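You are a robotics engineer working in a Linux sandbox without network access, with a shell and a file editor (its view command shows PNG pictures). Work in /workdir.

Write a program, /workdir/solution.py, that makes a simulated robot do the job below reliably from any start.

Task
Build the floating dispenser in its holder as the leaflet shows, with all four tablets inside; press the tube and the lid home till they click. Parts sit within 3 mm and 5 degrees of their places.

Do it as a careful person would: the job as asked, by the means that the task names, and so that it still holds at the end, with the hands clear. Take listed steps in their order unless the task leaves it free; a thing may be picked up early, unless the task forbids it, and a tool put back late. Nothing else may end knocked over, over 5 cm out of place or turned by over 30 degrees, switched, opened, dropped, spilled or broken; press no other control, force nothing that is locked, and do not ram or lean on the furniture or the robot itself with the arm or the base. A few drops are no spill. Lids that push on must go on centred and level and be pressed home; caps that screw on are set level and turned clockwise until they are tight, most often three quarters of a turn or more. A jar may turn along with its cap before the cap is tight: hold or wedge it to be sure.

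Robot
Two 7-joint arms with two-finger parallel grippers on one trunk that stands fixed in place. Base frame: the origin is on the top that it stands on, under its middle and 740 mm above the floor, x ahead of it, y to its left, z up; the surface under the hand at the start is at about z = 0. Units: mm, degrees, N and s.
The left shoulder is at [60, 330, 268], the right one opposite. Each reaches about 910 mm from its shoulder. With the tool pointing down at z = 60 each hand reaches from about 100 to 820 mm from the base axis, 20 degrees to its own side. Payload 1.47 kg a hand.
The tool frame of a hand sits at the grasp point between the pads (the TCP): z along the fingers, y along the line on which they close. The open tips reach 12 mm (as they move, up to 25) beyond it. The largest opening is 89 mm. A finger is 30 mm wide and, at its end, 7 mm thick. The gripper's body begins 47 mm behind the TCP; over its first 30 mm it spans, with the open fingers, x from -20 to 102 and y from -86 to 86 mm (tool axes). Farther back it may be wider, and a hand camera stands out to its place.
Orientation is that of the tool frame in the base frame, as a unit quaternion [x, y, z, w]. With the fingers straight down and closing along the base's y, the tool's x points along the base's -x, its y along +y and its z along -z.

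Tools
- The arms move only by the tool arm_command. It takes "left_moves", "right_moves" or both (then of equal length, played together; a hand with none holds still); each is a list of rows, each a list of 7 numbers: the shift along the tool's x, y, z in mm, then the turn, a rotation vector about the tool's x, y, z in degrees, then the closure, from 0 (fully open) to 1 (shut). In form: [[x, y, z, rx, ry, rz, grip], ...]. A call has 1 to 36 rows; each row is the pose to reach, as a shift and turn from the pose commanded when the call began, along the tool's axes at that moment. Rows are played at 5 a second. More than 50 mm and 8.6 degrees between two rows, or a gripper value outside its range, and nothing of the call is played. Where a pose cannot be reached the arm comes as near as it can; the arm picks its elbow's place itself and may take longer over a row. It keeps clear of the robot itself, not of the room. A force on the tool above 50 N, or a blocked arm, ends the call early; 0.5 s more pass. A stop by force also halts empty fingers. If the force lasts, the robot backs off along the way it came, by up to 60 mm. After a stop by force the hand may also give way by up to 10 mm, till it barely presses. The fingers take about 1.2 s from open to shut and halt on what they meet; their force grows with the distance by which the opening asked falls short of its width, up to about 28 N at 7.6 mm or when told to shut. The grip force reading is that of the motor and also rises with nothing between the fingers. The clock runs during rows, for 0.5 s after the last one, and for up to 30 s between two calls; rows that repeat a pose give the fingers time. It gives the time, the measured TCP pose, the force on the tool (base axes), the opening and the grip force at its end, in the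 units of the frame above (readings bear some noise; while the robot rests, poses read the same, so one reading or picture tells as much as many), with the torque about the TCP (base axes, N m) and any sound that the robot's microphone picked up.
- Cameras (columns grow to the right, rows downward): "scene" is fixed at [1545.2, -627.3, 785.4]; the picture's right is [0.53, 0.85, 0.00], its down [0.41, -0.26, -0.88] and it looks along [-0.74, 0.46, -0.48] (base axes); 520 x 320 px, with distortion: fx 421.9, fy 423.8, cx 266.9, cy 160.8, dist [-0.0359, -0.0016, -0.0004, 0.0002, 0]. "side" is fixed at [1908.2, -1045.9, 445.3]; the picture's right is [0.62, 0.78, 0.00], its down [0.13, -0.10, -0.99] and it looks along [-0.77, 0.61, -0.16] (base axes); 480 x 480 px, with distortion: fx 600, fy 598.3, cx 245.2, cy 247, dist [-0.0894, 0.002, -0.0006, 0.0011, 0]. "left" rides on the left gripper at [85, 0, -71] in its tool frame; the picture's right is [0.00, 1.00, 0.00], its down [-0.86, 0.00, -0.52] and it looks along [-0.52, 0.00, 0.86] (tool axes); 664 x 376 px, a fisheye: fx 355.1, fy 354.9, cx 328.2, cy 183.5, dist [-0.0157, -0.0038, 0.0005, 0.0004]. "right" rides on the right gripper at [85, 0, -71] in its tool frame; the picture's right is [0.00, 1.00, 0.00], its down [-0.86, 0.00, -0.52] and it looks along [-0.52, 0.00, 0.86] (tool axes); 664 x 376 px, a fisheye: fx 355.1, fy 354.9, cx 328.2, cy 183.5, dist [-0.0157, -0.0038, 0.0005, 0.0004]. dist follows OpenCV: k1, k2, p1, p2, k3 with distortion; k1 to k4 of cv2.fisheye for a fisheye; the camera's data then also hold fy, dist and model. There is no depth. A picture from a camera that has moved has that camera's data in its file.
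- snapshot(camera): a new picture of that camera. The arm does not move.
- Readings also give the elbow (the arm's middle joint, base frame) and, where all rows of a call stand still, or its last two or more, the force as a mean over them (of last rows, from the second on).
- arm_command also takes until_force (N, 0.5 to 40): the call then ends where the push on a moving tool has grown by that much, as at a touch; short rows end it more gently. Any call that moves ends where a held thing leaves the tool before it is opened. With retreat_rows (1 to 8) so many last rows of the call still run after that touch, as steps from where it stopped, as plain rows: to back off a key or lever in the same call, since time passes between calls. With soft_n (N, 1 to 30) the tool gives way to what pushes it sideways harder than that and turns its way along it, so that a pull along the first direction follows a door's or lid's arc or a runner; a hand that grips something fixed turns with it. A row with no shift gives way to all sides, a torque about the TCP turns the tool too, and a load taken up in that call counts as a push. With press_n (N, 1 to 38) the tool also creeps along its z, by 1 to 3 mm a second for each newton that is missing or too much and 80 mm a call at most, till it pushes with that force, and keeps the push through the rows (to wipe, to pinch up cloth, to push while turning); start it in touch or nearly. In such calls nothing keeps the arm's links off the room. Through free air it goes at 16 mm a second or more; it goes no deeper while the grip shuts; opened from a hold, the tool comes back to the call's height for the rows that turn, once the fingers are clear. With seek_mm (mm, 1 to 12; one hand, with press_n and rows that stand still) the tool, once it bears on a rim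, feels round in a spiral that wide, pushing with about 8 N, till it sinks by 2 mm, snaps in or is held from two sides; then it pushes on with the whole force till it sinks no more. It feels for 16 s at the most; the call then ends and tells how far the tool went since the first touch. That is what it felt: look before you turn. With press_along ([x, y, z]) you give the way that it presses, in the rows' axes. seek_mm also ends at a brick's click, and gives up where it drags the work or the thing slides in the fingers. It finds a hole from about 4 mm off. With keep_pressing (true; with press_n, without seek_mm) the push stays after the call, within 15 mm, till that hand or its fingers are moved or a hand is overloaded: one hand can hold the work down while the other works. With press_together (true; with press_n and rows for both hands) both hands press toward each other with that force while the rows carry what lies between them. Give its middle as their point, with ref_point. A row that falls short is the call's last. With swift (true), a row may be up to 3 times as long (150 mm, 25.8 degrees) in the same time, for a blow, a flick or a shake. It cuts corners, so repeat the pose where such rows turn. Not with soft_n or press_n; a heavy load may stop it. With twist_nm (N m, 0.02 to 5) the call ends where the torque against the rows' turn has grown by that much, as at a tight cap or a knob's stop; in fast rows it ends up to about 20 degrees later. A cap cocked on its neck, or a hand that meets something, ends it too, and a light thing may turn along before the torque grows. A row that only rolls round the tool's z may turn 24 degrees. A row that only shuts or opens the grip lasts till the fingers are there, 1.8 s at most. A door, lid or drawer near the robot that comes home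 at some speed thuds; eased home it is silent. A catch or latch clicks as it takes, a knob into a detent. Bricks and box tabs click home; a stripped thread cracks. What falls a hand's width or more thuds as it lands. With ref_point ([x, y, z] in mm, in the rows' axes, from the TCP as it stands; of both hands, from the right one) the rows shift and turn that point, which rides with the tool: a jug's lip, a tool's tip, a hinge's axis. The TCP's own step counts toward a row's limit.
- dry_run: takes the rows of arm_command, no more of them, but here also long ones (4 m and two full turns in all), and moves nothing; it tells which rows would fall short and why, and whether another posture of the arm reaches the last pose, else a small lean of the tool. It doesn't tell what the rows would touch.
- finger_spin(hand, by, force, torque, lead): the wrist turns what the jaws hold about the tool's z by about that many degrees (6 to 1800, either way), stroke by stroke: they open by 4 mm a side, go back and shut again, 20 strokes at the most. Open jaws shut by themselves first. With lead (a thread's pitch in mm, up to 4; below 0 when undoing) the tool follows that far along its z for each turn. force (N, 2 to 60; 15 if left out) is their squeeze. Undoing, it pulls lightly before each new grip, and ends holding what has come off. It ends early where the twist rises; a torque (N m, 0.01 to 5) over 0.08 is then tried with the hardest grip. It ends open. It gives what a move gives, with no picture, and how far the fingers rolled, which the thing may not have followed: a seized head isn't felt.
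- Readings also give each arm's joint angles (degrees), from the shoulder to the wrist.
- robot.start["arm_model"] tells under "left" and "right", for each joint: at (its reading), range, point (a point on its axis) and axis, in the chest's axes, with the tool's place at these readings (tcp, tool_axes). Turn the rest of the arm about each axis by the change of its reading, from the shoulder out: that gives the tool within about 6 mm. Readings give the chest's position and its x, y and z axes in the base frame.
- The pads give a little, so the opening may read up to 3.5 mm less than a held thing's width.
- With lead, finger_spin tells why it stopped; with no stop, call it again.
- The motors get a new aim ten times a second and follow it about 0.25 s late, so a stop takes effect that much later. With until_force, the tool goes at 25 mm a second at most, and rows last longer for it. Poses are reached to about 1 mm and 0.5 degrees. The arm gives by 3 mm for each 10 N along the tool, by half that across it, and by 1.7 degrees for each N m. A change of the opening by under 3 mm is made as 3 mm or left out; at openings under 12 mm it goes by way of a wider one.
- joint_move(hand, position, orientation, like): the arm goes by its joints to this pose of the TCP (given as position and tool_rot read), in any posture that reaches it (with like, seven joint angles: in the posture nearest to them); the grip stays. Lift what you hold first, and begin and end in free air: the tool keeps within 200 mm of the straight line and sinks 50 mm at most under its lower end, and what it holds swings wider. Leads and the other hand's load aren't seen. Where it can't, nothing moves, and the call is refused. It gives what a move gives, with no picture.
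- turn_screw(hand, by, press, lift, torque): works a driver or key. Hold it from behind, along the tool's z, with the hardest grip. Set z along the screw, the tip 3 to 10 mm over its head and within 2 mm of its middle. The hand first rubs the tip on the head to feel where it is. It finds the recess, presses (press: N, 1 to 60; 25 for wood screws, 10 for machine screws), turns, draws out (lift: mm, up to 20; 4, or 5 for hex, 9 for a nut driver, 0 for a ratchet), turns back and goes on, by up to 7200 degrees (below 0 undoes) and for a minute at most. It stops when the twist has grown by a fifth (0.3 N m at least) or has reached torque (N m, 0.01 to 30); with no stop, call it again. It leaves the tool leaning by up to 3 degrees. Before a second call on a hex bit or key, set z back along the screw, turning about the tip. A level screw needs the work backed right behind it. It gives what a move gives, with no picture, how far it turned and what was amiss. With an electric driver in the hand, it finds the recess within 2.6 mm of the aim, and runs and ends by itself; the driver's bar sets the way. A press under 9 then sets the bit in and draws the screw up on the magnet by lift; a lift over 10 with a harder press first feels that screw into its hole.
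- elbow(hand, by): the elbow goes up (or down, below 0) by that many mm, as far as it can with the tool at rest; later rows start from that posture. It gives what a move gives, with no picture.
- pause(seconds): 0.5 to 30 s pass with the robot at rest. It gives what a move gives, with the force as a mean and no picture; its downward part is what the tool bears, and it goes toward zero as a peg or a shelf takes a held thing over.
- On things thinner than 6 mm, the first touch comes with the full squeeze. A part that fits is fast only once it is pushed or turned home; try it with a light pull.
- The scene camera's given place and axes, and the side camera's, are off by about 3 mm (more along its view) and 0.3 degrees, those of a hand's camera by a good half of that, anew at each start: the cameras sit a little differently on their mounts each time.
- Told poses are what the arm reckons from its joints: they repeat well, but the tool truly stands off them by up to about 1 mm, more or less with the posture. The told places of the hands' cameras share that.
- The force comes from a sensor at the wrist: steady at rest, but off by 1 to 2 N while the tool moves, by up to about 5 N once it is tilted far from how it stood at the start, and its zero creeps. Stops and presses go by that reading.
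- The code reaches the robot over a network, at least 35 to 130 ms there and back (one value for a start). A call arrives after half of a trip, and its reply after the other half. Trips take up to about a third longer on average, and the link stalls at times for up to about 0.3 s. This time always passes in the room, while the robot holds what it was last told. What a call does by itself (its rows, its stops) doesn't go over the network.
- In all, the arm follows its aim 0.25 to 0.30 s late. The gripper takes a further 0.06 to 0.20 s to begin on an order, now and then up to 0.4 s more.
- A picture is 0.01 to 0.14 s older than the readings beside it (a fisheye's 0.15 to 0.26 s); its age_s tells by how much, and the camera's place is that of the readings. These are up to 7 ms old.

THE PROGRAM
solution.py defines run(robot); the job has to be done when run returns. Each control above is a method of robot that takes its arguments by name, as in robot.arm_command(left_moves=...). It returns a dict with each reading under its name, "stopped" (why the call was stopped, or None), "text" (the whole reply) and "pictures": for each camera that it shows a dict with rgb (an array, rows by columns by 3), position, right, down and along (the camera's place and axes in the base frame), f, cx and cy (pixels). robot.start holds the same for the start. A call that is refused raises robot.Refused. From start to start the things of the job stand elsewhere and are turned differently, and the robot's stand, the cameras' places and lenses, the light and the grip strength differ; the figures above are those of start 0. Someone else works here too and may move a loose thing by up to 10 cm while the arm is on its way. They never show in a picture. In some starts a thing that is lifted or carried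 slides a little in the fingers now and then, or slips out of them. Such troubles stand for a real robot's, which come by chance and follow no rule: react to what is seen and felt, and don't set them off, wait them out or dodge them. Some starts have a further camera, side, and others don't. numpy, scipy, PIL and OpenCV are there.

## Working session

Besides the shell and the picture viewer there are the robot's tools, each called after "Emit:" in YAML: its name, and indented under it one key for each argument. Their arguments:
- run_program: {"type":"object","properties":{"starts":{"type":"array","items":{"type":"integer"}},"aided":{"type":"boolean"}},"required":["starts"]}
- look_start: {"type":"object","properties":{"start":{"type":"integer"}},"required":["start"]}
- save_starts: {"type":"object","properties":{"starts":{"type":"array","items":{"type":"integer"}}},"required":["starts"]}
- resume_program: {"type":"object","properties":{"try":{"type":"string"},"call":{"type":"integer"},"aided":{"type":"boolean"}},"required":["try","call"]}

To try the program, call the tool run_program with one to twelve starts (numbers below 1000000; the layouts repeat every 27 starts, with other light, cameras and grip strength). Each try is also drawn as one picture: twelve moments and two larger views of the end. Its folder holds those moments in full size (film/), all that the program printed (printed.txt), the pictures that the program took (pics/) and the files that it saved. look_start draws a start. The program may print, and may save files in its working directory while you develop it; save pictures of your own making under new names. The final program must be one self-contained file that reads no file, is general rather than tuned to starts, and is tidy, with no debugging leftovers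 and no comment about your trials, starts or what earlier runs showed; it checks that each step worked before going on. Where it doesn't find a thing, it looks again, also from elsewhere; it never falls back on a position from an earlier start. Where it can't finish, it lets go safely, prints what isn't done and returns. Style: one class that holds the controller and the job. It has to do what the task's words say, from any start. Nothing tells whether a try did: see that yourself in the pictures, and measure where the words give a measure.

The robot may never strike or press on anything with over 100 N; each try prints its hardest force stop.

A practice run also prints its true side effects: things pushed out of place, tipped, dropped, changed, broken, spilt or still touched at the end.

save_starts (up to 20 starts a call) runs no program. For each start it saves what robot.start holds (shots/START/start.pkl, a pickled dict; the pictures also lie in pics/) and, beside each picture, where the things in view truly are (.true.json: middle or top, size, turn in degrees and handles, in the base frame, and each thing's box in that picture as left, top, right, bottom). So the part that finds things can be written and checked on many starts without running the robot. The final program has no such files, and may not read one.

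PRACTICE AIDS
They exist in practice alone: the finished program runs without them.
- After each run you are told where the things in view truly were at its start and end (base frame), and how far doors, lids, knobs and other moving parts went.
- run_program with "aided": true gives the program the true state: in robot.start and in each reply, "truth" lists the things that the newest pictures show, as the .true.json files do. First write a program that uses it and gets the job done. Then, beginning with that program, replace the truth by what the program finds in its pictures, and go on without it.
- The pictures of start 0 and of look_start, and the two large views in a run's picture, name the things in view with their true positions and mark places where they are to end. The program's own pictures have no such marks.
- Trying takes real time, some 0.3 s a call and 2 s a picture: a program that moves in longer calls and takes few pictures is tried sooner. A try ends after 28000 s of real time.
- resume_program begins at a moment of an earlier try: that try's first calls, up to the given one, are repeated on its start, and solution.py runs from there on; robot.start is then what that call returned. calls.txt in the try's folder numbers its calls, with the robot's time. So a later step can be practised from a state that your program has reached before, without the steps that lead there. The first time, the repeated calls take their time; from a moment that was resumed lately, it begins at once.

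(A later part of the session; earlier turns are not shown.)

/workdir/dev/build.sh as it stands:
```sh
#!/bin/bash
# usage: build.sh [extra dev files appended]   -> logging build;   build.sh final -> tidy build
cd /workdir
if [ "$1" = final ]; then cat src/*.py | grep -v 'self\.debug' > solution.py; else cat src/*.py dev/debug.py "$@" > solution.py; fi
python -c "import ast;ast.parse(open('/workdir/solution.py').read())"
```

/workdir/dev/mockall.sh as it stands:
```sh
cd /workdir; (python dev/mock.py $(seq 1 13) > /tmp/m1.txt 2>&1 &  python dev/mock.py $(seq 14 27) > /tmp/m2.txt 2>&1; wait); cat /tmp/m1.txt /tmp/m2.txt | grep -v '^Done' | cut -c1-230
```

```bash
cd /workdir && cat dev/lib.py | head -20; time bash dev/mockall.sh 2>&1 | tail -40
```

```text
import glob,json,sys,os,pickle,time
for _f in sorted(glob.glob('/workdir/src/*.py')): exec(compile(open(_f).read(),_f,'exec'))
np.set_printoptions(precision=2,suppress=True,linewidth=200)
def loadv(png,opening=None,mount=None):
    p=json.load(open(png[:-4]+'.json')); p['rgb']=cv2.imread(png)[...,::-1]
    v=make_view(p,opening); return v if mount is None else remounted(v,mount)
def draw(v,parts,half=None,scale=3,gain=1.5,shape=None):
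    im=cv2.resize(np.clip(v.rgb[...,::-1]*gain,0,255).astype(np.uint8),None,fx=scale,fy=scale,interpolation=cv2.INTER_CUBIC)
    for p in parts:
        P,_=visible_edges(shape or PARTS[p.kind],p.centre,p.axis,v.pos); P=P[~behind_fingers(v,P,.3)]
        for u in (project(v,P)+.5)*scale-.5: cv2.circle(im,(int(round(u[0])),int(round(u[1]))),1,(0,0,255),-1)
    if half:
        u=np.clip((project(v,parts[0].centre)*scale).astype(int),0,[im.shape[1],im.shape[0]]); h=int(half*scale); im=cv2.copyMakeBorder(im,h,h,h,h,0)[u[1]:u[1]+2*h,u[0]:u[0]+2*h]
    return im
def tile(ims,cols,out='/workdir/dev/a.png',size=None):
    if size: ims=[cv2.resize(i,size,interpolation=cv2.INTER_AREA) for i in ims]
    ims=list(ims)+[0*ims[0]]*(-len(ims)%cols)
    cv2.imwrite(out,np.vstack([np.hstack(ims[i:i+cols]) for i in range(0,len(ims),cols)]))
1 11s clock 374 calls 198 jm 31 sleR balL tubL-40 tubL tabL tabL tabL tabL+28 tabL lidL floL lidR
2 13s clock 423 calls 218 jm 33 sleR balR tabR-28 lidR+14 tubL-30 tubL tabL tabL tabR tabR+14 tabR floL lidR
setback: the tube can't be taken where it is
3 10s clock 346 calls 185 jm 27 sleR balR tubR-5 tubR+35 tubR tabR tabR tabR tabR floL lidL
4 13s clock 443 calls 231 jm 43 sleR+28 sleR balR-28 balR tubL+30 tubL tabL tabL tabL tabR lidR floL lidL
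5 6s clock 323 calls 177 jm 25 sleR balR tubR-20 tubR tabR tabR tabR tabR floL lidL
6 8s clock 370 calls 198 jm 34 sleR balR lidR-28 tubR+20 tubR tabR tabR tabR tabR+42 tabR floR lidR
7 8s clock 354 calls 191 jm 29 sleR balR tubR+20 tubR tabR tabR tabL tabR+14 tabR floR lidL
8 10s clock 363 calls 195 jm 29 sleR balR tabR+14 tubR+10 tubL tabL tabL tabL tabL floL+28 floL lidL
9 10s clock 387 calls 205 jm 26 sleR balR tabL-14 lidL-28 tubL+10 tubL tabL tabL tabR tabR+28 tabR floR lidR
10 10s clock 412 calls 215 jm 40 sleR balR tabR+28 lidR-42 tubR-40 tubR tabR tabR tabR tabR+28 tabR floR lidR
11 9s clock 361 calls 197 jm 35 sleR balR tabR+28 lidR+28 tubR+30 tubR tabR tabR tabR tabR floR lidR
12 9s clock 388 calls 199 jm 37 sleR balR tubL+30 tubL tabL tabL tabR tabL floR lidL
setback: the holder is out of this hand's reach
13 20s clock 457 calls 244 jm 40 sleR+14 sleR balR tabR+28 tubR-30 tubR tabR tabR tabR tabL floL+42 floR lidL lidL
14 10s clock 371 calls 198 jm 34 sleR+28 sleR balR tubR-50 tubR tabR tabR tabR tabR-42 tabR floR lidR
15 11s clock 392 calls 205 jm 33 sleR balL tubL tubL tabL tabL tabR tabR+28 tabR floL lidL+28 lidL
16 7s clock 386 calls 204 jm 28 sleL balL-28 balL tubL-20 tubL+20 tubL tabL tabL tabL tabL floR lidR
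17 6s clock 314 calls 173 jm 25 sleR balR tubL-40 tubR tabR tabR tabR tabR floR lidR
18 11s clock 403 calls 215 jm 34 sleR balL+14 balL tabL+14 tubL+30 tubL tabL tabL tabL tabR lidR floR lidR
19 6s clock 314 calls 171 jm 25 sleR balR tubR-50 tubR tabR tabR tabR tabR floR lidL
20 7s clock 341 calls 178 jm 26 sleL balR tubL+30 tubL tabL tabL tabL tabR floR lidR
21 9s clock 366 calls 195 jm 32 sleR+14 sleR balR tabR tubR+30 tubR tabR tabR tabR tabR floL lidL
22 6s clock 327 calls 176 jm 30 sleR balL tubL-10 tubL tabL tabL tabL tabR floR lidR
23 8s clock 382 calls 199 jm 36 sleR+28 sleL balL tubL-50 tubL tabL tabL tabL tabR floL lidL
24 10s clock 381 calls 203 jm 36 sleR balR+14 balR lidR+28 tubR+20 tubR tabR tabR tabR tabR floL lidR
25 11s clock 406 calls 214 jm 39 sleR balR tabL+28 tabR-14 tubR tubR tabR tabR tabR tabR floR lidR-42 lidR
26 10s clock 363 calls 196 jm 27 sleR balR tubR-50 tubR tubR tabR tabR tabR tabR+28 tabL floL lidL
27 9s clock 346 calls 186 jm 21 sleR balR tabR-14 tabR-14 tubR-40 tubR tabR tabR tabR tabL floR lidR
real	2m17.485s
user	4m16.628s
sys	0m0.791s
```

```bash
cd /workdir && bash dev/build.sh final && python dev/lint.py; cp solution.py /tmp/final_B.py; rm -rf /tmp/src_C; cp -r src /tmp/src_C; wc solution.py; ls runs | tail -5
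```

```text
lines 2162 long []
unused top set()
unused methods []
unused methods []
unused methods []
unused methods []
attrs stored only set()
unused local ground_maps {'count'}
words []
  2162  13886 116080 solution.py
067_start216
067_start217
068_start215
069_start215
070_start15
```

Emit:
run_program:
  starts: [218,219,220,221,222,223,224,225,226,227,228,229]

```text
start 218: the program ran to its end; ended at 495 s after 322 calls; force stops 0; side effects: none; picture: runs/071_start218/film.png
truly, at the start (base frame, mm): flow sleeve middle [281.0, 92.0, 29.0], turned 24.0 degrees; ballast weight middle [387.0, 56.0, 7.0], turned -48.0 degrees; biofilm tablet middle [195.0, 202.0, 8.0], turned 41.0 degrees; biofilm tablet middle [225.0, -207.0, 8.0], turned -84.0 degrees; biofilm tablet middle [187.0, -104.0, 8.0], turned -178.0 degrees; biofilm tablet middle [454.0, 52.0, 8.0], turned -21.0 degrees; float middle [456.0, 320.0, 19.0], turned -153.0 degrees; tablet tube middle [367.0, -111.0, 27.0], turned 53.0 degrees; dispenser lid middle [124.0, -17.0, 9.0], turned -87.0 degrees; leaflet middle [622.0, -65.0, 133.0], turned -94.0 degrees
truly, at the end (base frame, mm): flow sleeve middle [280.0, -50.0, 41.0], turned 14.0 degrees; ballast weight middle [281.0, -49.0, 23.0], turned -37.0 degrees; biofilm tablet middle [279.0, -50.0, 90.0], turned 48.0 degrees; biofilm tablet middle [279.0, -50.0, 74.0], turned -65.0 degrees; biofilm tablet middle [280.0, -50.0, 58.0], turned -165.0 degrees; biofilm tablet middle [280.0, -48.0, 42.0], turned -43.0 degrees; float middle [280.0, -50.0, 123.0], turned 152.0 degrees; tablet tube middle [280.0, -49.0, 93.0], turned 71.0 degrees; dispenser lid middle [280.0, -49.0, 151.0], turned -102.0 degrees
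  88.9 s  the sleeve is in
 113.2 s  the ballast is in
 246.3 s  the tube is in
 275.0 s  the tablet is in
 305.6 s  the tablet is in
 348.1 s  the tablet is in
 404.9 s  the tablet is in
 448.2 s  the float is in
 487.7 s  the lid is in
Done: the dispenser is built.

start 219: the program ran to its end; ended at 481 s after 305 calls; force stops 0; side effects: none; picture: runs/071_start219/film.png
truly, at the start (base frame, mm): flow sleeve middle [472.0, 223.0, 29.0], turned 35.0 degrees; ballast weight middle [285.0, 162.0, 7.0], turned 87.0 degrees; biofilm tablet middle [364.0, -236.0, 8.0], turned 130.0 degrees; biofilm tablet middle [415.0, -86.0, 8.0], turned 86.0 degrees; biofilm tablet middle [220.0, 83.0, 8.0], turned 19.0 degrees; biofilm tablet middle [482.0, 57.0, 8.0], turned 33.0 degrees; float middle [324.0, 354.0, 19.0], turned -8.0 degrees; tablet tube middle [123.0, 121.0, 27.0], turned -93.0 degrees; dispenser lid middle [125.0, -90.0, 9.0], turned -142.0 degrees; leaflet middle [645.0, -134.0, 133.0], turned -90.0 degrees
truly, at the end (base frame, mm): flow sleeve middle [331.0, 49.0, 41.0], turned 43.0 degrees; ballast weight middle [331.0, 49.0, 23.0], turned 95.0 degrees; biofilm tablet middle [330.0, 49.0, 74.0], turned 177.0 degrees; biofilm tablet middle [331.0, 49.0, 58.0], turned 113.0 degrees; biofilm tablet middle [331.0, 49.0, 90.0], turned 7.0 degrees; biofilm tablet middle [330.0, 48.0, 42.0], turned 47.0 degrees; float middle [331.0, 49.0, 123.0], turned -64.0 degrees; tablet tube middle [331.0, 49.0, 93.0], turned -45.0 degrees; dispenser lid middle [331.0, 49.0, 151.0], turned -107.0 degrees
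  83.7 s  the sleeve is in
  94.5 s  setback: the ballast slipped out of the fingers
 149.8 s  the ballast is in
 156.5 s  setback: the tube can't be taken where it is
 261.1 s  the tube is in
 291.2 s  the tablet is in
 320.3 s  the tablet is in
 352.3 s  the tablet is in
 379.6 s  the tablet is in
 442.4 s  the float is in
 473.6 s  the lid is in
Done: the dispenser is built.

start 220: the program ran to its end; ended at 561 s after 362 calls; force stops 0; side effects: none; picture: runs/071_start220/film.png
truly, at the start (base frame, mm): flow sleeve middle [168.0, 232.0, 29.0], turned 113.0 degrees; ballast weight middle [214.0, 306.0, 7.0], turned 165.0 degrees; biofilm tablet middle [422.0, 45.0, 8.0], turned 175.0 degrees; biofilm tablet middle [358.0, -103.0, 8.0], turned -154.0 degrees; biofilm tablet middle [166.0, 76.0, 8.0], turned -173.0 degrees; biofilm tablet middle [182.0, -82.0, 8.0], turned 146.0 degrees; float middle [499.0, 364.0, 19.0], turned 169.0 degrees; tablet tube middle [327.0, 270.0, 27.0], turned 166.0 degrees; dispenser lid middle [303.0, 164.0, 9.0], turned 63.0 degrees; leaflet middle [636.0, 25.0, 133.0], turned -94.0 degrees
truly, at the end (base frame, mm): flow sleeve middle [280.0, 49.0, 41.0], turned 87.0 degrees; ballast weight middle [280.0, 51.0, 23.0], turned 67.0 degrees; biofilm tablet middle [280.0, 49.0, 58.0], turned 145.0 degrees; biofilm tablet middle [278.0, 50.0, 42.0], turned -155.0 degrees; biofilm tablet middle [281.0, 50.0, 74.0], turned 163.0 degrees; biofilm tablet middle [279.0, 49.0, 90.0], turned 166.0 degrees; float middle [279.0, 49.0, 123.0], turned 119.0 degrees; tablet tube middle [280.0, 49.0, 93.0], turned 71.0 degrees; dispenser lid middle [280.0, 49.0, 151.0], turned 33.0 degrees
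 116.3 s  the sleeve is in
 189.7 s  setback: the ballast slipped out of the fingers
 207.4 s  setback: the ballast slipped out of the fingers
 246.6 s  the ballast is in
 313.1 s  the tube is in
 338.6 s  the tablet is in
 362.3 s  the tablet is in
 378.0 s  setback: the fingers closed to 0.0 mm, which is no tablet
 380.6 s  setback: the tablet is not where or as it was seen
 427.3 s  the tablet is in
 472.6 s  the tablet is in
 521.6 s  the float is in
 551.6 s  the lid is in
Done: the dispenser is built.

start 221: the program ran to its end; ended at 406 s after 278 calls; force stops 0; side effects: none; picture: runs/071_start221/film.png
truly, at the start (base frame, mm): flow sleeve middle [600.0, -149.0, 29.0], turned 51.0 degrees; ballast weight middle [446.0, 150.0, 7.0], turned -81.0 degrees; biofilm tablet middle [366.0, 99.0, 8.0], turned -66.0 degrees; biofilm tablet middle [277.0, -45.0, 8.0], turned -143.0 degrees; biofilm tablet middle [425.0, -24.0, 8.0], turned -21.0 degrees; biofilm tablet middle [452.0, 65.0, 8.0], turned -99.0 degrees; float middle [664.0, 155.0, 19.0], turned 148.0 degrees; tablet tube middle [780.0, -164.0, 27.0], turned 11.0 degrees; dispenser lid middle [447.0, -164.0, 9.0], turned -77.0 degrees; leaflet middle [415.0, -384.0, 133.0], turned -174.0 degrees
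truly, at the end (base frame, mm): flow sleeve middle [550.0, -31.0, 41.0], turned 67.0 degrees; ballast weight middle [551.0, -32.0, 23.0], turned -109.0 degrees; biofilm tablet middle [549.0, -31.0, 90.0], turned -82.0 degrees; biofilm tablet middle [551.0, -31.0, 74.0], turned -171.0 degrees; biofilm tablet middle [549.0, -30.0, 42.0], turned -40.0 degrees; biofilm tablet middle [550.0, -31.0, 58.0], turned -112.0 degrees; float middle [550.0, -30.0, 123.0], turned 137.0 degrees; tablet tube middle [550.0, -31.0, 93.0], turned 140.0 degrees; dispenser lid middle [550.0, -31.0, 151.0], turned -58.0 degrees; leaflet middle [415.0, -384.0, 133.0], turned -174.0 degrees
  83.3 s  the sleeve is in
 105.0 s  the ballast is in
 191.1 s  the tube is in
 221.1 s  the tablet is in
 250.6 s  the tablet is in
 280.3 s  the tablet is in
 310.6 s  the tablet is in
 336.1 s  setback: the float slipped out of the fingers
 368.8 s  the float is in
 397.6 s  the lid is in
Done: the dispenser is built.

start 222: the program ran to its end; ended at 430 s after 300 calls; force stops 0; side effects: none; picture: runs/071_start222/film.png
truly, at the start (base frame, mm): flow sleeve middle [227.0, 17.0, 29.0], turned -103.0 degrees; ballast weight middle [240.0, -61.0, 7.0], turned -126.0 degrees; biofilm tablet middle [416.0, 26.0, 8.0], turned 72.0 degrees; biofilm tablet middle [111.0, -422.0, 8.0], turned 119.0 degrees; biofilm tablet middle [451.0, -89.0, 8.0], turned -77.0 degrees; biofilm tablet middle [389.0, -304.0, 8.0], turned 124.0 degrees; float middle [370.0, 225.0, 19.0], turned -4.0 degrees; tablet tube middle [192.0, 171.0, 27.0], turned -142.0 degrees; dispenser lid middle [190.0, -171.0, 9.0], turned -125.0 degrees; leaflet middle [662.0, -338.0, 133.0], turned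 -78.0 degrees
truly, at the end (base frame, mm): flow sleeve middle [330.0, -150.0, 41.0], turned -129.0 degrees; ballast weight middle [331.0, -150.0, 23.0], turned -151.0 degrees; biofilm tablet middle [331.0, -149.0, 58.0], turned 60.0 degrees; biofilm tablet middle [330.0, -151.0, 90.0], turned 108.0 degrees; biofilm tablet middle [331.0, -151.0, 42.0], turned -71.0 degrees; biofilm tablet middle [330.0, -149.0, 74.0], turned 155.0 degrees; float middle [331.0, -151.0, 123.0], turned -28.0 degrees; tablet tube middle [330.0, -150.0, 93.0], turned -115.0 degrees; dispenser lid middle [330.0, -150.0, 151.0], turned -130.0 degrees
  88.9 s  the sleeve is in
 112.6 s  the ballast is in
 204.4 s  the tube is in
 231.2 s  the tablet is in
 260.4 s  the tablet is in
 287.7 s  the tablet is in
 305.1 s  setback: there is no room to put the tablet down
 364.1 s  the tablet is in
 395.9 s  the float is in
 424.4 s  the lid is in
Done: the dispenser is built.

start 223: the program ran to its end; ended at 492 s after 337 calls; force stops 0; side effects: none; picture: runs/071_start223/film.png
truly, at the start (base frame, mm): flow sleeve middle [478.0, 114.0, 29.0], turned 83.0 degrees; ballast weight middle [286.0, -80.0, 7.0], turned -10.0 degrees; biofilm tablet middle [738.0, -79.0, 8.0], turned 157.0 degrees; biofilm tablet middle [364.0, -22.0, 8.0], turned 163.0 degrees; biofilm tablet middle [400.0, -200.0, 8.0], turned 113.0 degrees; biofilm tablet middle [673.0, 33.0, 8.0], turned 80.0 degrees; float middle [268.0, 158.0, 19.0], turned 56.0 degrees; tablet tube middle [595.0, -195.0, 27.0], turned 150.0 degrees; dispenser lid middle [623.0, 113.0, 9.0], turned 33.0 degrees; leaflet middle [592.0, 342.0, 133.0], turned 1.0 degrees
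truly, at the end (base frame, mm): flow sleeve middle [500.0, -21.0, 41.0], turned 74.0 degrees; ballast weight middle [500.0, -20.0, 23.0], turned -134.0 degrees; biofilm tablet middle [500.0, -21.0, 90.0], turned -172.0 degrees; biofilm tablet middle [500.0, -20.0, 42.0], turned 119.0 degrees; biofilm tablet middle [501.0, -22.0, 58.0], turned 126.0 degrees; biofilm tablet middle [501.0, -21.0, 74.0], turned 69.0 degrees; float middle [500.0, -21.0, 123.0], turned 26.0 degrees; tablet tube middle [500.0, -21.0, 93.0], turned -168.0 degrees; dispenser lid middle [500.0, -21.0, 151.0], turned 12.0 degrees; leaflet middle [592.0, 342.0, 133.0], turned 1.0 degrees
  80.7 s  the sleeve is in
  93.3 s  setback: the ballast slipped out of the fingers
 101.9 s  setback: the ballast is not seen in its place
 179.8 s  the ballast is in
 248.0 s  the tube is in
 273.8 s  the tablet is in
 303.5 s  the tablet is in
 339.1 s  the tablet is in
 411.6 s  the tablet is in
 441.4 s  the float is in
 483.6 s  the lid is in
Done: the dispenser is built.

start 224: the program ran to its end; ended at 410 s after 278 calls; force stops 0; side effects: none; picture: runs/071_start224/film.png
truly, at the start (base frame, mm): flow sleeve middle [278.0, 209.0, 29.0], turned -65.0 degrees; ballast weight middle [206.0, 128.0, 7.0], turned 165.0 degrees; biofilm tablet middle [196.0, 207.0, 8.0], turned 28.0 degrees; biofilm tablet middle [467.0, -17.0, 8.0], turned -26.0 degrees; biofilm tablet middle [443.0, 49.0, 8.0], turned -128.0 degrees; biofilm tablet middle [381.0, -183.0, 8.0], turned 157.0 degrees; float middle [231.0, 374.0, 19.0], turned 173.0 degrees; tablet tube middle [170.0, -56.0, 27.0], turned -146.0 degrees; dispenser lid middle [370.0, 203.0, 9.0], turned 17.0 degrees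; leaflet middle [639.0, 16.0, 133.0], turned -87.0 degrees
truly, at the end (base frame, mm): flow sleeve middle [331.0, 50.0, 41.0], turned -76.0 degrees; ballast weight middle [332.0, 50.0, 23.0], turned 145.0 degrees; biofilm tablet middle [331.0, 51.0, 74.0], turned -80.0 degrees; biofilm tablet middle [330.0, 50.0, 58.0], turned -17.0 degrees; biofilm tablet middle [332.0, 49.0, 42.0], turned -151.0 degrees; biofilm tablet middle [332.0, 50.0, 90.0], turned 180.0 degrees; float middle [331.0, 50.0, 123.0], turned 108.0 degrees; tablet tube middle [331.0, 50.0, 93.0], turned 119.0 degrees; dispenser lid middle [331.0, 50.0, 151.0], turned -3.0 degrees
  85.2 s  the sleeve is in
 105.6 s  the ballast is in
 215.3 s  the tube is in
 241.6 s  the tablet is in
 270.5 s  the tablet is in
 300.9 s  the tablet is in
 323.1 s  the tablet is in
 373.2 s  the float is in
 403.8 s  the lid is in
Done: the dispenser is built.

start 225: the program ran to its end; ended at 455 s after 304 calls; force stops 0; side effects: none; picture: runs/071_start225/film.png
truly, at the start (base frame, mm): flow sleeve middle [369.0, -199.0, 29.0], turned -37.0 degrees; ballast weight middle [340.0, -95.0, 7.0], turned -149.0 degrees; biofilm tablet middle [742.0, 109.0, 8.0], turned -9.0 degrees; biofilm tablet middle [630.0, -158.0, 8.0], turned 165.0 degrees; biofilm tablet middle [417.0, 99.0, 8.0], turned -155.0 degrees; biofilm tablet middle [810.0, -227.0, 8.0], turned -118.0 degrees; float middle [256.0, 159.0, 19.0], turned 156.0 degrees; tablet tube middle [619.0, 119.0, 27.0], turned 152.0 degrees; dispenser lid middle [780.0, 16.0, 9.0], turned 106.0 degrees; leaflet middle [591.0, 341.0, 133.0], turned 0.0 degrees
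truly, at the end (base frame, mm): flow sleeve middle [600.0, -19.0, 41.0], turned -26.0 degrees; ballast weight middle [599.0, -19.0, 23.0], turned -160.0 degrees; biofilm tablet middle [600.0, -19.0, 58.0], turned -3.0 degrees; biofilm tablet middle [601.0, -19.0, 74.0], turned -175.0 degrees; biofilm tablet middle [599.0, -19.0, 42.0], turned -159.0 degrees; biofilm tablet middle [600.0, -20.0, 90.0], turned -76.0 degrees; float middle [601.0, -20.0, 123.0], turned 122.0 degrees; tablet tube middle [600.0, -19.0, 93.0], turned -176.0 degrees; dispenser lid middle [600.0, -19.0, 151.0], turned 90.0 degrees; leaflet middle [591.0, 341.0, 133.0], turned 0.0 degrees
  82.9 s  the sleeve is in
 108.9 s  the ballast is in
 239.1 s  the tube is in
 262.1 s  the tablet is in
 290.4 s  the tablet is in
 329.6 s  the tablet is in
 386.0 s  the tablet is in
 417.6 s  the float is in
 447.5 s  the lid is in
Done: the dispenser is built.

start 226: the program ran to its end; ended at 454 s after 295 calls; force stops 0; side effects: none; picture: runs/071_start226/film.png
truly, at the start (base frame, mm): flow sleeve middle [147.0, -41.0, 29.0], turned -59.0 degrees; ballast weight middle [103.0, 84.0, 7.0], turned -117.0 degrees; biofilm tablet middle [217.0, -487.0, 8.0], turned -78.0 degrees; biofilm tablet middle [401.0, -103.0, 8.0], turned -48.0 degrees; biofilm tablet middle [390.0, -264.0, 8.0], turned -108.0 degrees; biofilm tablet middle [147.0, -153.0, 8.0], turned 71.0 degrees; float middle [277.0, 211.0, 19.0], turned -28.0 degrees; tablet tube middle [273.0, 23.0, 27.0], turned 25.0 degrees; dispenser lid middle [226.0, -325.0, 9.0], turned -50.0 degrees; leaflet middle [578.0, -346.0, 133.0], turned -88.0 degrees
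truly, at the end (base frame, mm): flow sleeve middle [280.0, -149.0, 41.0], turned -97.0 degrees; biofilm tablet middle [281.0, -149.0, 90.0], turned -6.0 degrees; biofilm tablet middle [281.0, -148.0, 58.0], turned -44.0 degrees; biofilm tablet middle [281.0, -150.0, 74.0], turned -86.0 degrees; biofilm tablet middle [281.0, -148.0, 42.0], turned 74.0 degrees; float middle [281.0, -149.0, 123.0], turned -63.0 degrees; tablet tube middle [280.0, -149.0, 93.0], turned -86.0 degrees; dispenser lid middle [280.0, -149.0, 151.0], turned -19.0 degrees; leaflet middle [578.0, -346.0, 133.0], turned -88.0 degrees
  96.7 s  the sleeve is in
 124.1 s  the ballast is in
 245.1 s  the tube is in
 272.2 s  the tablet is in
 302.2 s  the tablet is in
 333.8 s  the tablet is in
 391.1 s  the tablet is in
 417.1 s  the float is in
 447.4 s  the lid is in
Done: the dispenser is built.

start 227: the program ran to its end; ended at 497 s after 345 calls; force stops 0; side effects: none; picture: runs/071_start227/film.png
truly, at the start (base frame, mm): flow sleeve middle [269.0, 147.0, 29.0], turned 4.0 degrees; ballast weight middle [243.0, -16.0, 7.0], turned 89.0 degrees; biofilm tablet middle [313.0, 2.0, 8.0], turned -101.0 degrees; biofilm tablet middle [254.0, -294.0, 8.0], turned -118.0 degrees; biofilm tablet middle [487.0, -242.0, 8.0], turned -64.0 degrees; biofilm tablet middle [415.0, -209.0, 8.0], turned -161.0 degrees; float middle [493.0, 188.0, 19.0], turned -3.0 degrees; tablet tube middle [453.0, -56.0, 27.0], turned -86.0 degrees; dispenser lid middle [172.0, -186.0, 9.0], turned -8.0 degrees; leaflet middle [635.0, -192.0, 133.0], turned -91.0 degrees
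truly, at the end (base frame, mm): flow sleeve middle [330.0, -100.0, 41.0], turned -24.0 degrees; ballast weight middle [329.0, -101.0, 23.0], turned 71.0 degrees; biofilm tablet middle [330.0, -99.0, 90.0], turned -114.0 degrees; biofilm tablet middle [329.0, -101.0, 58.0], turned -118.0 degrees; biofilm tablet middle [329.0, -99.0, 42.0], turned -39.0 degrees; biofilm tablet middle [330.0, -98.0, 74.0], turned -171.0 degrees; float middle [329.0, -100.0, 123.0], turned -18.0 degrees; tablet tube middle [330.0, -100.0, 93.0], turned -103.0 degrees; dispenser lid middle [330.0, -100.0, 151.0], turned -12.0 degrees
  85.4 s  the sleeve is in
  97.3 s  setback: the fingers closed to 0.0 mm, which is no ballast
 121.8 s  setback: the ballast is not where or as it was seen
 186.2 s  the ballast is in
 308.4 s  the tube is in
 336.9 s  the tablet is in
 367.2 s  the tablet is in
 396.3 s  the tablet is in
 424.9 s  the tablet is in
 456.5 s  the float is in
 490.9 s  the lid is in
Done: the dispenser is built.

start 228: the program ran to its end; ended at 551 s after 362 calls; force stops 0; side effects: none; picture: runs/071_start228/film.png
truly, at the start (base frame, mm): flow sleeve middle [342.0, 45.0, 29.0], turned -164.0 degrees; ballast weight middle [234.0, -69.0, 7.0], turned 133.0 degrees; biofilm tablet middle [322.0, -257.0, 8.0], turned 59.0 degrees; biofilm tablet middle [398.0, -269.0, 8.0], turned 3.0 degrees; biofilm tablet middle [447.0, -11.0, 8.0], turned -130.0 degrees; biofilm tablet middle [458.0, -97.0, 8.0], turned 164.0 degrees; float middle [263.0, 242.0, 19.0], turned 0.0 degrees; tablet tube middle [502.0, 120.0, 27.0], turned 179.0 degrees; dispenser lid middle [157.0, -130.0, 9.0], turned -132.0 degrees; leaflet middle [600.0, -334.0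, 133.0], turned -91.0 degrees
truly, at the end (base frame, mm): flow sleeve middle [330.0, -150.0, 41.0], turned -179.0 degrees; ballast weight middle [330.0, -149.0, 23.0], turned 123.0 degrees; biofilm tablet middle [331.0, -149.0, 90.0], turned 84.0 degrees; biofilm tablet middle [331.0, -151.0, 74.0], turned 19.0 degrees; biofilm tablet middle [330.0, -151.0, 42.0], turned -50.0 degrees; biofilm tablet middle [329.0, -149.0, 58.0], turned 151.0 degrees; float middle [331.0, -149.0, 123.0], turned -30.0 degrees; tablet tube middle [330.0, -150.0, 93.0], turned 153.0 degrees; dispenser lid middle [330.0, -150.0, 151.0], turned -106.0 degrees
  83.8 s  the sleeve is in
 105.2 s  the ballast is in
 189.3 s  the tube is in
 204.1 s  setback: the fingers closed to 0.0 mm, which is no tablet
 207.0 s  setback: the tablet is not where or as it was seen
 236.2 s  setback: the tablet slipped out of the fingers
 244.8 s  setback: the tablet is not seen in its place
 300.0 s  the tablet is in
 326.2 s  the tablet is in
 339.7 s  setback: the tablet slipped out of the fingers
 403.3 s  the tablet is in
 447.4 s  the tablet is in
 493.1 s  the float is in
 542.8 s  the lid is in
Done: the dispenser is built.

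start 229: the program ran to its end; ended at 452 s after 306 calls; force stops 0; side effects: none; picture: runs/071_start229/film.png
truly, at the start (base frame, mm): flow sleeve middle [152.0, 155.0, 29.0], turned -93.0 degrees; ballast weight middle [385.0, -31.0, 7.0], turned 176.0 degrees; biofilm tablet middle [288.0, -188.0, 8.0], turned 17.0 degrees; biofilm tablet middle [219.0, -194.0, 8.0], turned 26.0 degrees; biofilm tablet middle [372.0, 129.0, 8.0], turned -101.0 degrees; biofilm tablet middle [379.0, -141.0, 8.0], turned -25.0 degrees; float middle [219.0, 300.0, 19.0], turned 70.0 degrees; tablet tube middle [138.0, -4.0, 27.0], turned 151.0 degrees; dispenser lid middle [135.0, -126.0, 9.0], turned 35.0 degrees; leaflet middle [549.0, -71.0, 133.0], turned -87.0 degrees
truly, at the end (base frame, mm): flow sleeve middle [280.0, -51.0, 41.0], turned -97.0 degrees; ballast weight middle [279.0, -51.0, 23.0], turned -168.0 degrees; biofilm tablet middle [280.0, -50.0, 74.0], turned 27.0 degrees; biofilm tablet middle [279.0, -51.0, 90.0], turned 27.0 degrees; biofilm tablet middle [281.0, -50.0, 42.0], turned -101.0 degrees; biofilm tablet middle [279.0, -50.0, 58.0], turned -24.0 degrees; float middle [280.0, -50.0, 123.0], turned 55.0 degrees; tablet tube middle [280.0, -51.0, 93.0], turned -175.0 degrees; dispenser lid middle [280.0, -51.0, 151.0], turned 60.0 degrees
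 105.5 s  the sleeve is in
 129.5 s  the ballast is in
 199.2 s  the tube is in
 228.6 s  the tablet is in
 256.8 s  the tablet is in
 298.9 s  the tablet is in
 331.2 s  the tablet is in
 400.5 s  the float is in
 444.7 s  the lid is in
Done: the dispenser is built.
```

View /workdir/runs/071_start226/film.png

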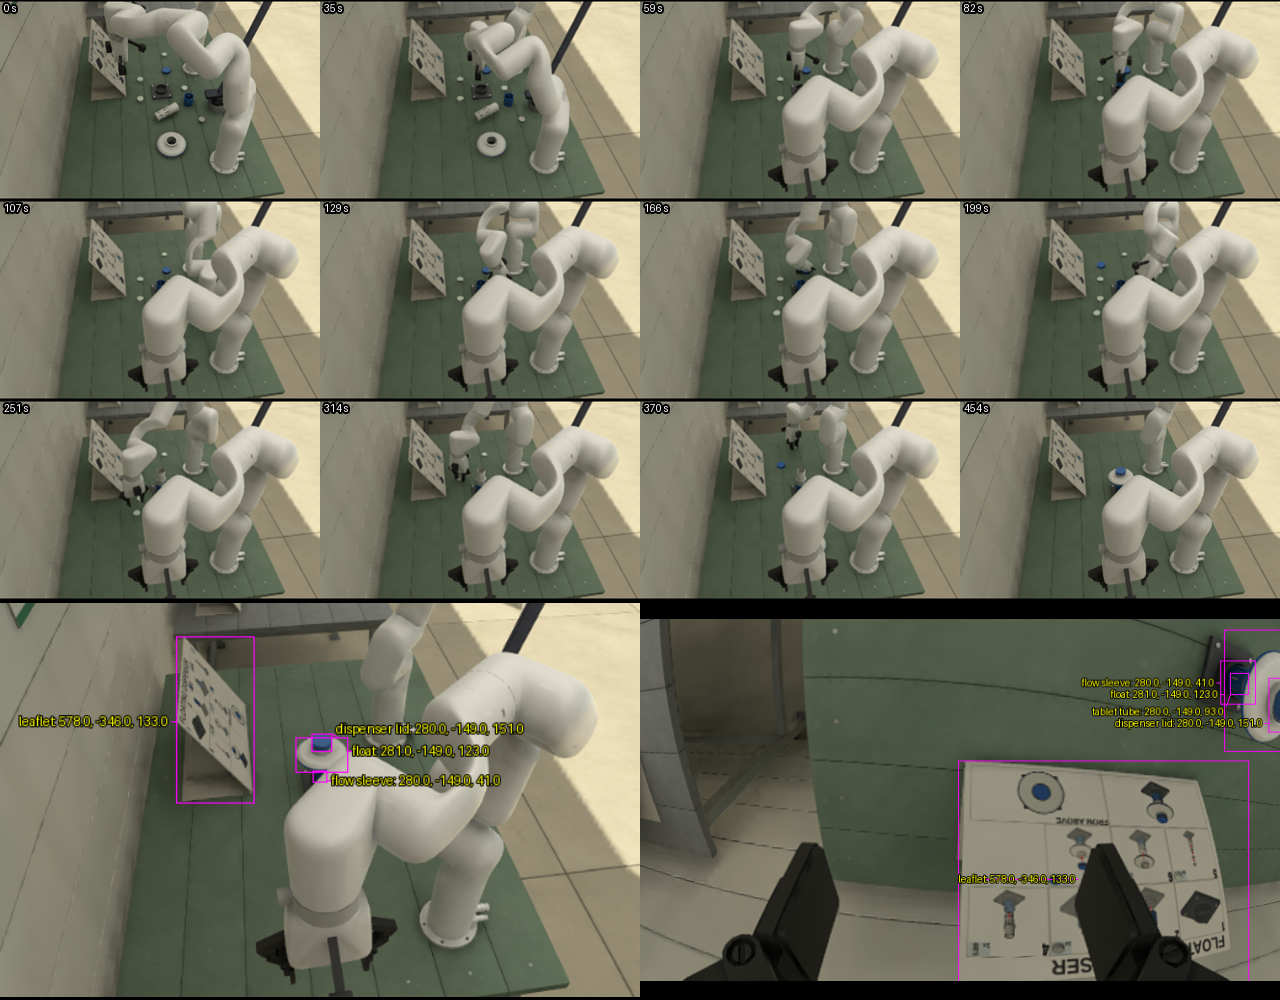

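```bash
cd /workdir && cat dev/pc.py && grep -n snapshot runs/071_start226/calls.txt | sed -n 12,26p; ls runs/071_start226/pics | wc -l
```

```text
# pc.py run call call ... : tiles raw pictures by the call number in calls.txt
import sys,glob,os,cv2,numpy as np
def pic_files(run):
    fs=[f for f in sorted(glob.glob(f'/workdir/runs/{run}/pics/*.png'),key=lambda f:int(os.path.basename(f).split('_')[0])) if '/000' not in f]
    cs=[l.split() for l in open(f'/workdir/runs/{run}/calls.txt') if l.split()[-1]=='snapshot']
    assert len(fs)==len(cs),(len(fs),len(cs))
    return {int(c[0]):(f,float(c[1])) for c,f in zip(cs,fs)}
if __name__=='__main__':
    run=sys.argv[1]; ims=[]; P=pic_files(run)
    for a in sys.argv[2:]:
        f,t=P[int(a)]
        im=np.clip(cv2.imread(f)*1.3,0,255).astype(np.uint8); cv2.putText(im,f'{a} {t} '+f.split('/')[-1],(5,20),0,.6,(0,255,255),2); ims.append(im)
    n=2 if len(ims)<=6 else 3
    if n==3: ims=[cv2.resize(i,(470,266),interpolation=cv2.INTER_AREA) for i in ims]
    while len(ims)%n: ims.append(ims[0]*0)
    cv2.imwrite('/workdir/dev/a.png',np.vstack([np.hstack(ims[i:i+n]) for i in range(0,len(ims),n)]))
43:43 79.8 s snapshot
46:46 82.8 s snapshot
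57:57 96.7 s snapshot
59:59 100.2 s snapshot
64:64 109.1 s snapshot
67:67 113.1 s snapshot
76:76 124.2 s snapshot
79:79 130.5 s snapshot
84:84 139.2 s snapshot
86:86 141.9 s snapshot
94:94 159.2 s snapshot
99:99 168.0 s snapshot
102:102 171.1 s snapshot
109:109 184.0 s snapshot
112:112 189.4 s snapshot
128
```

```bash
cd /workdir && python dev/pc.py 071_start226 67 76 2>&1 | tail -3
```

```text
(no output)
```

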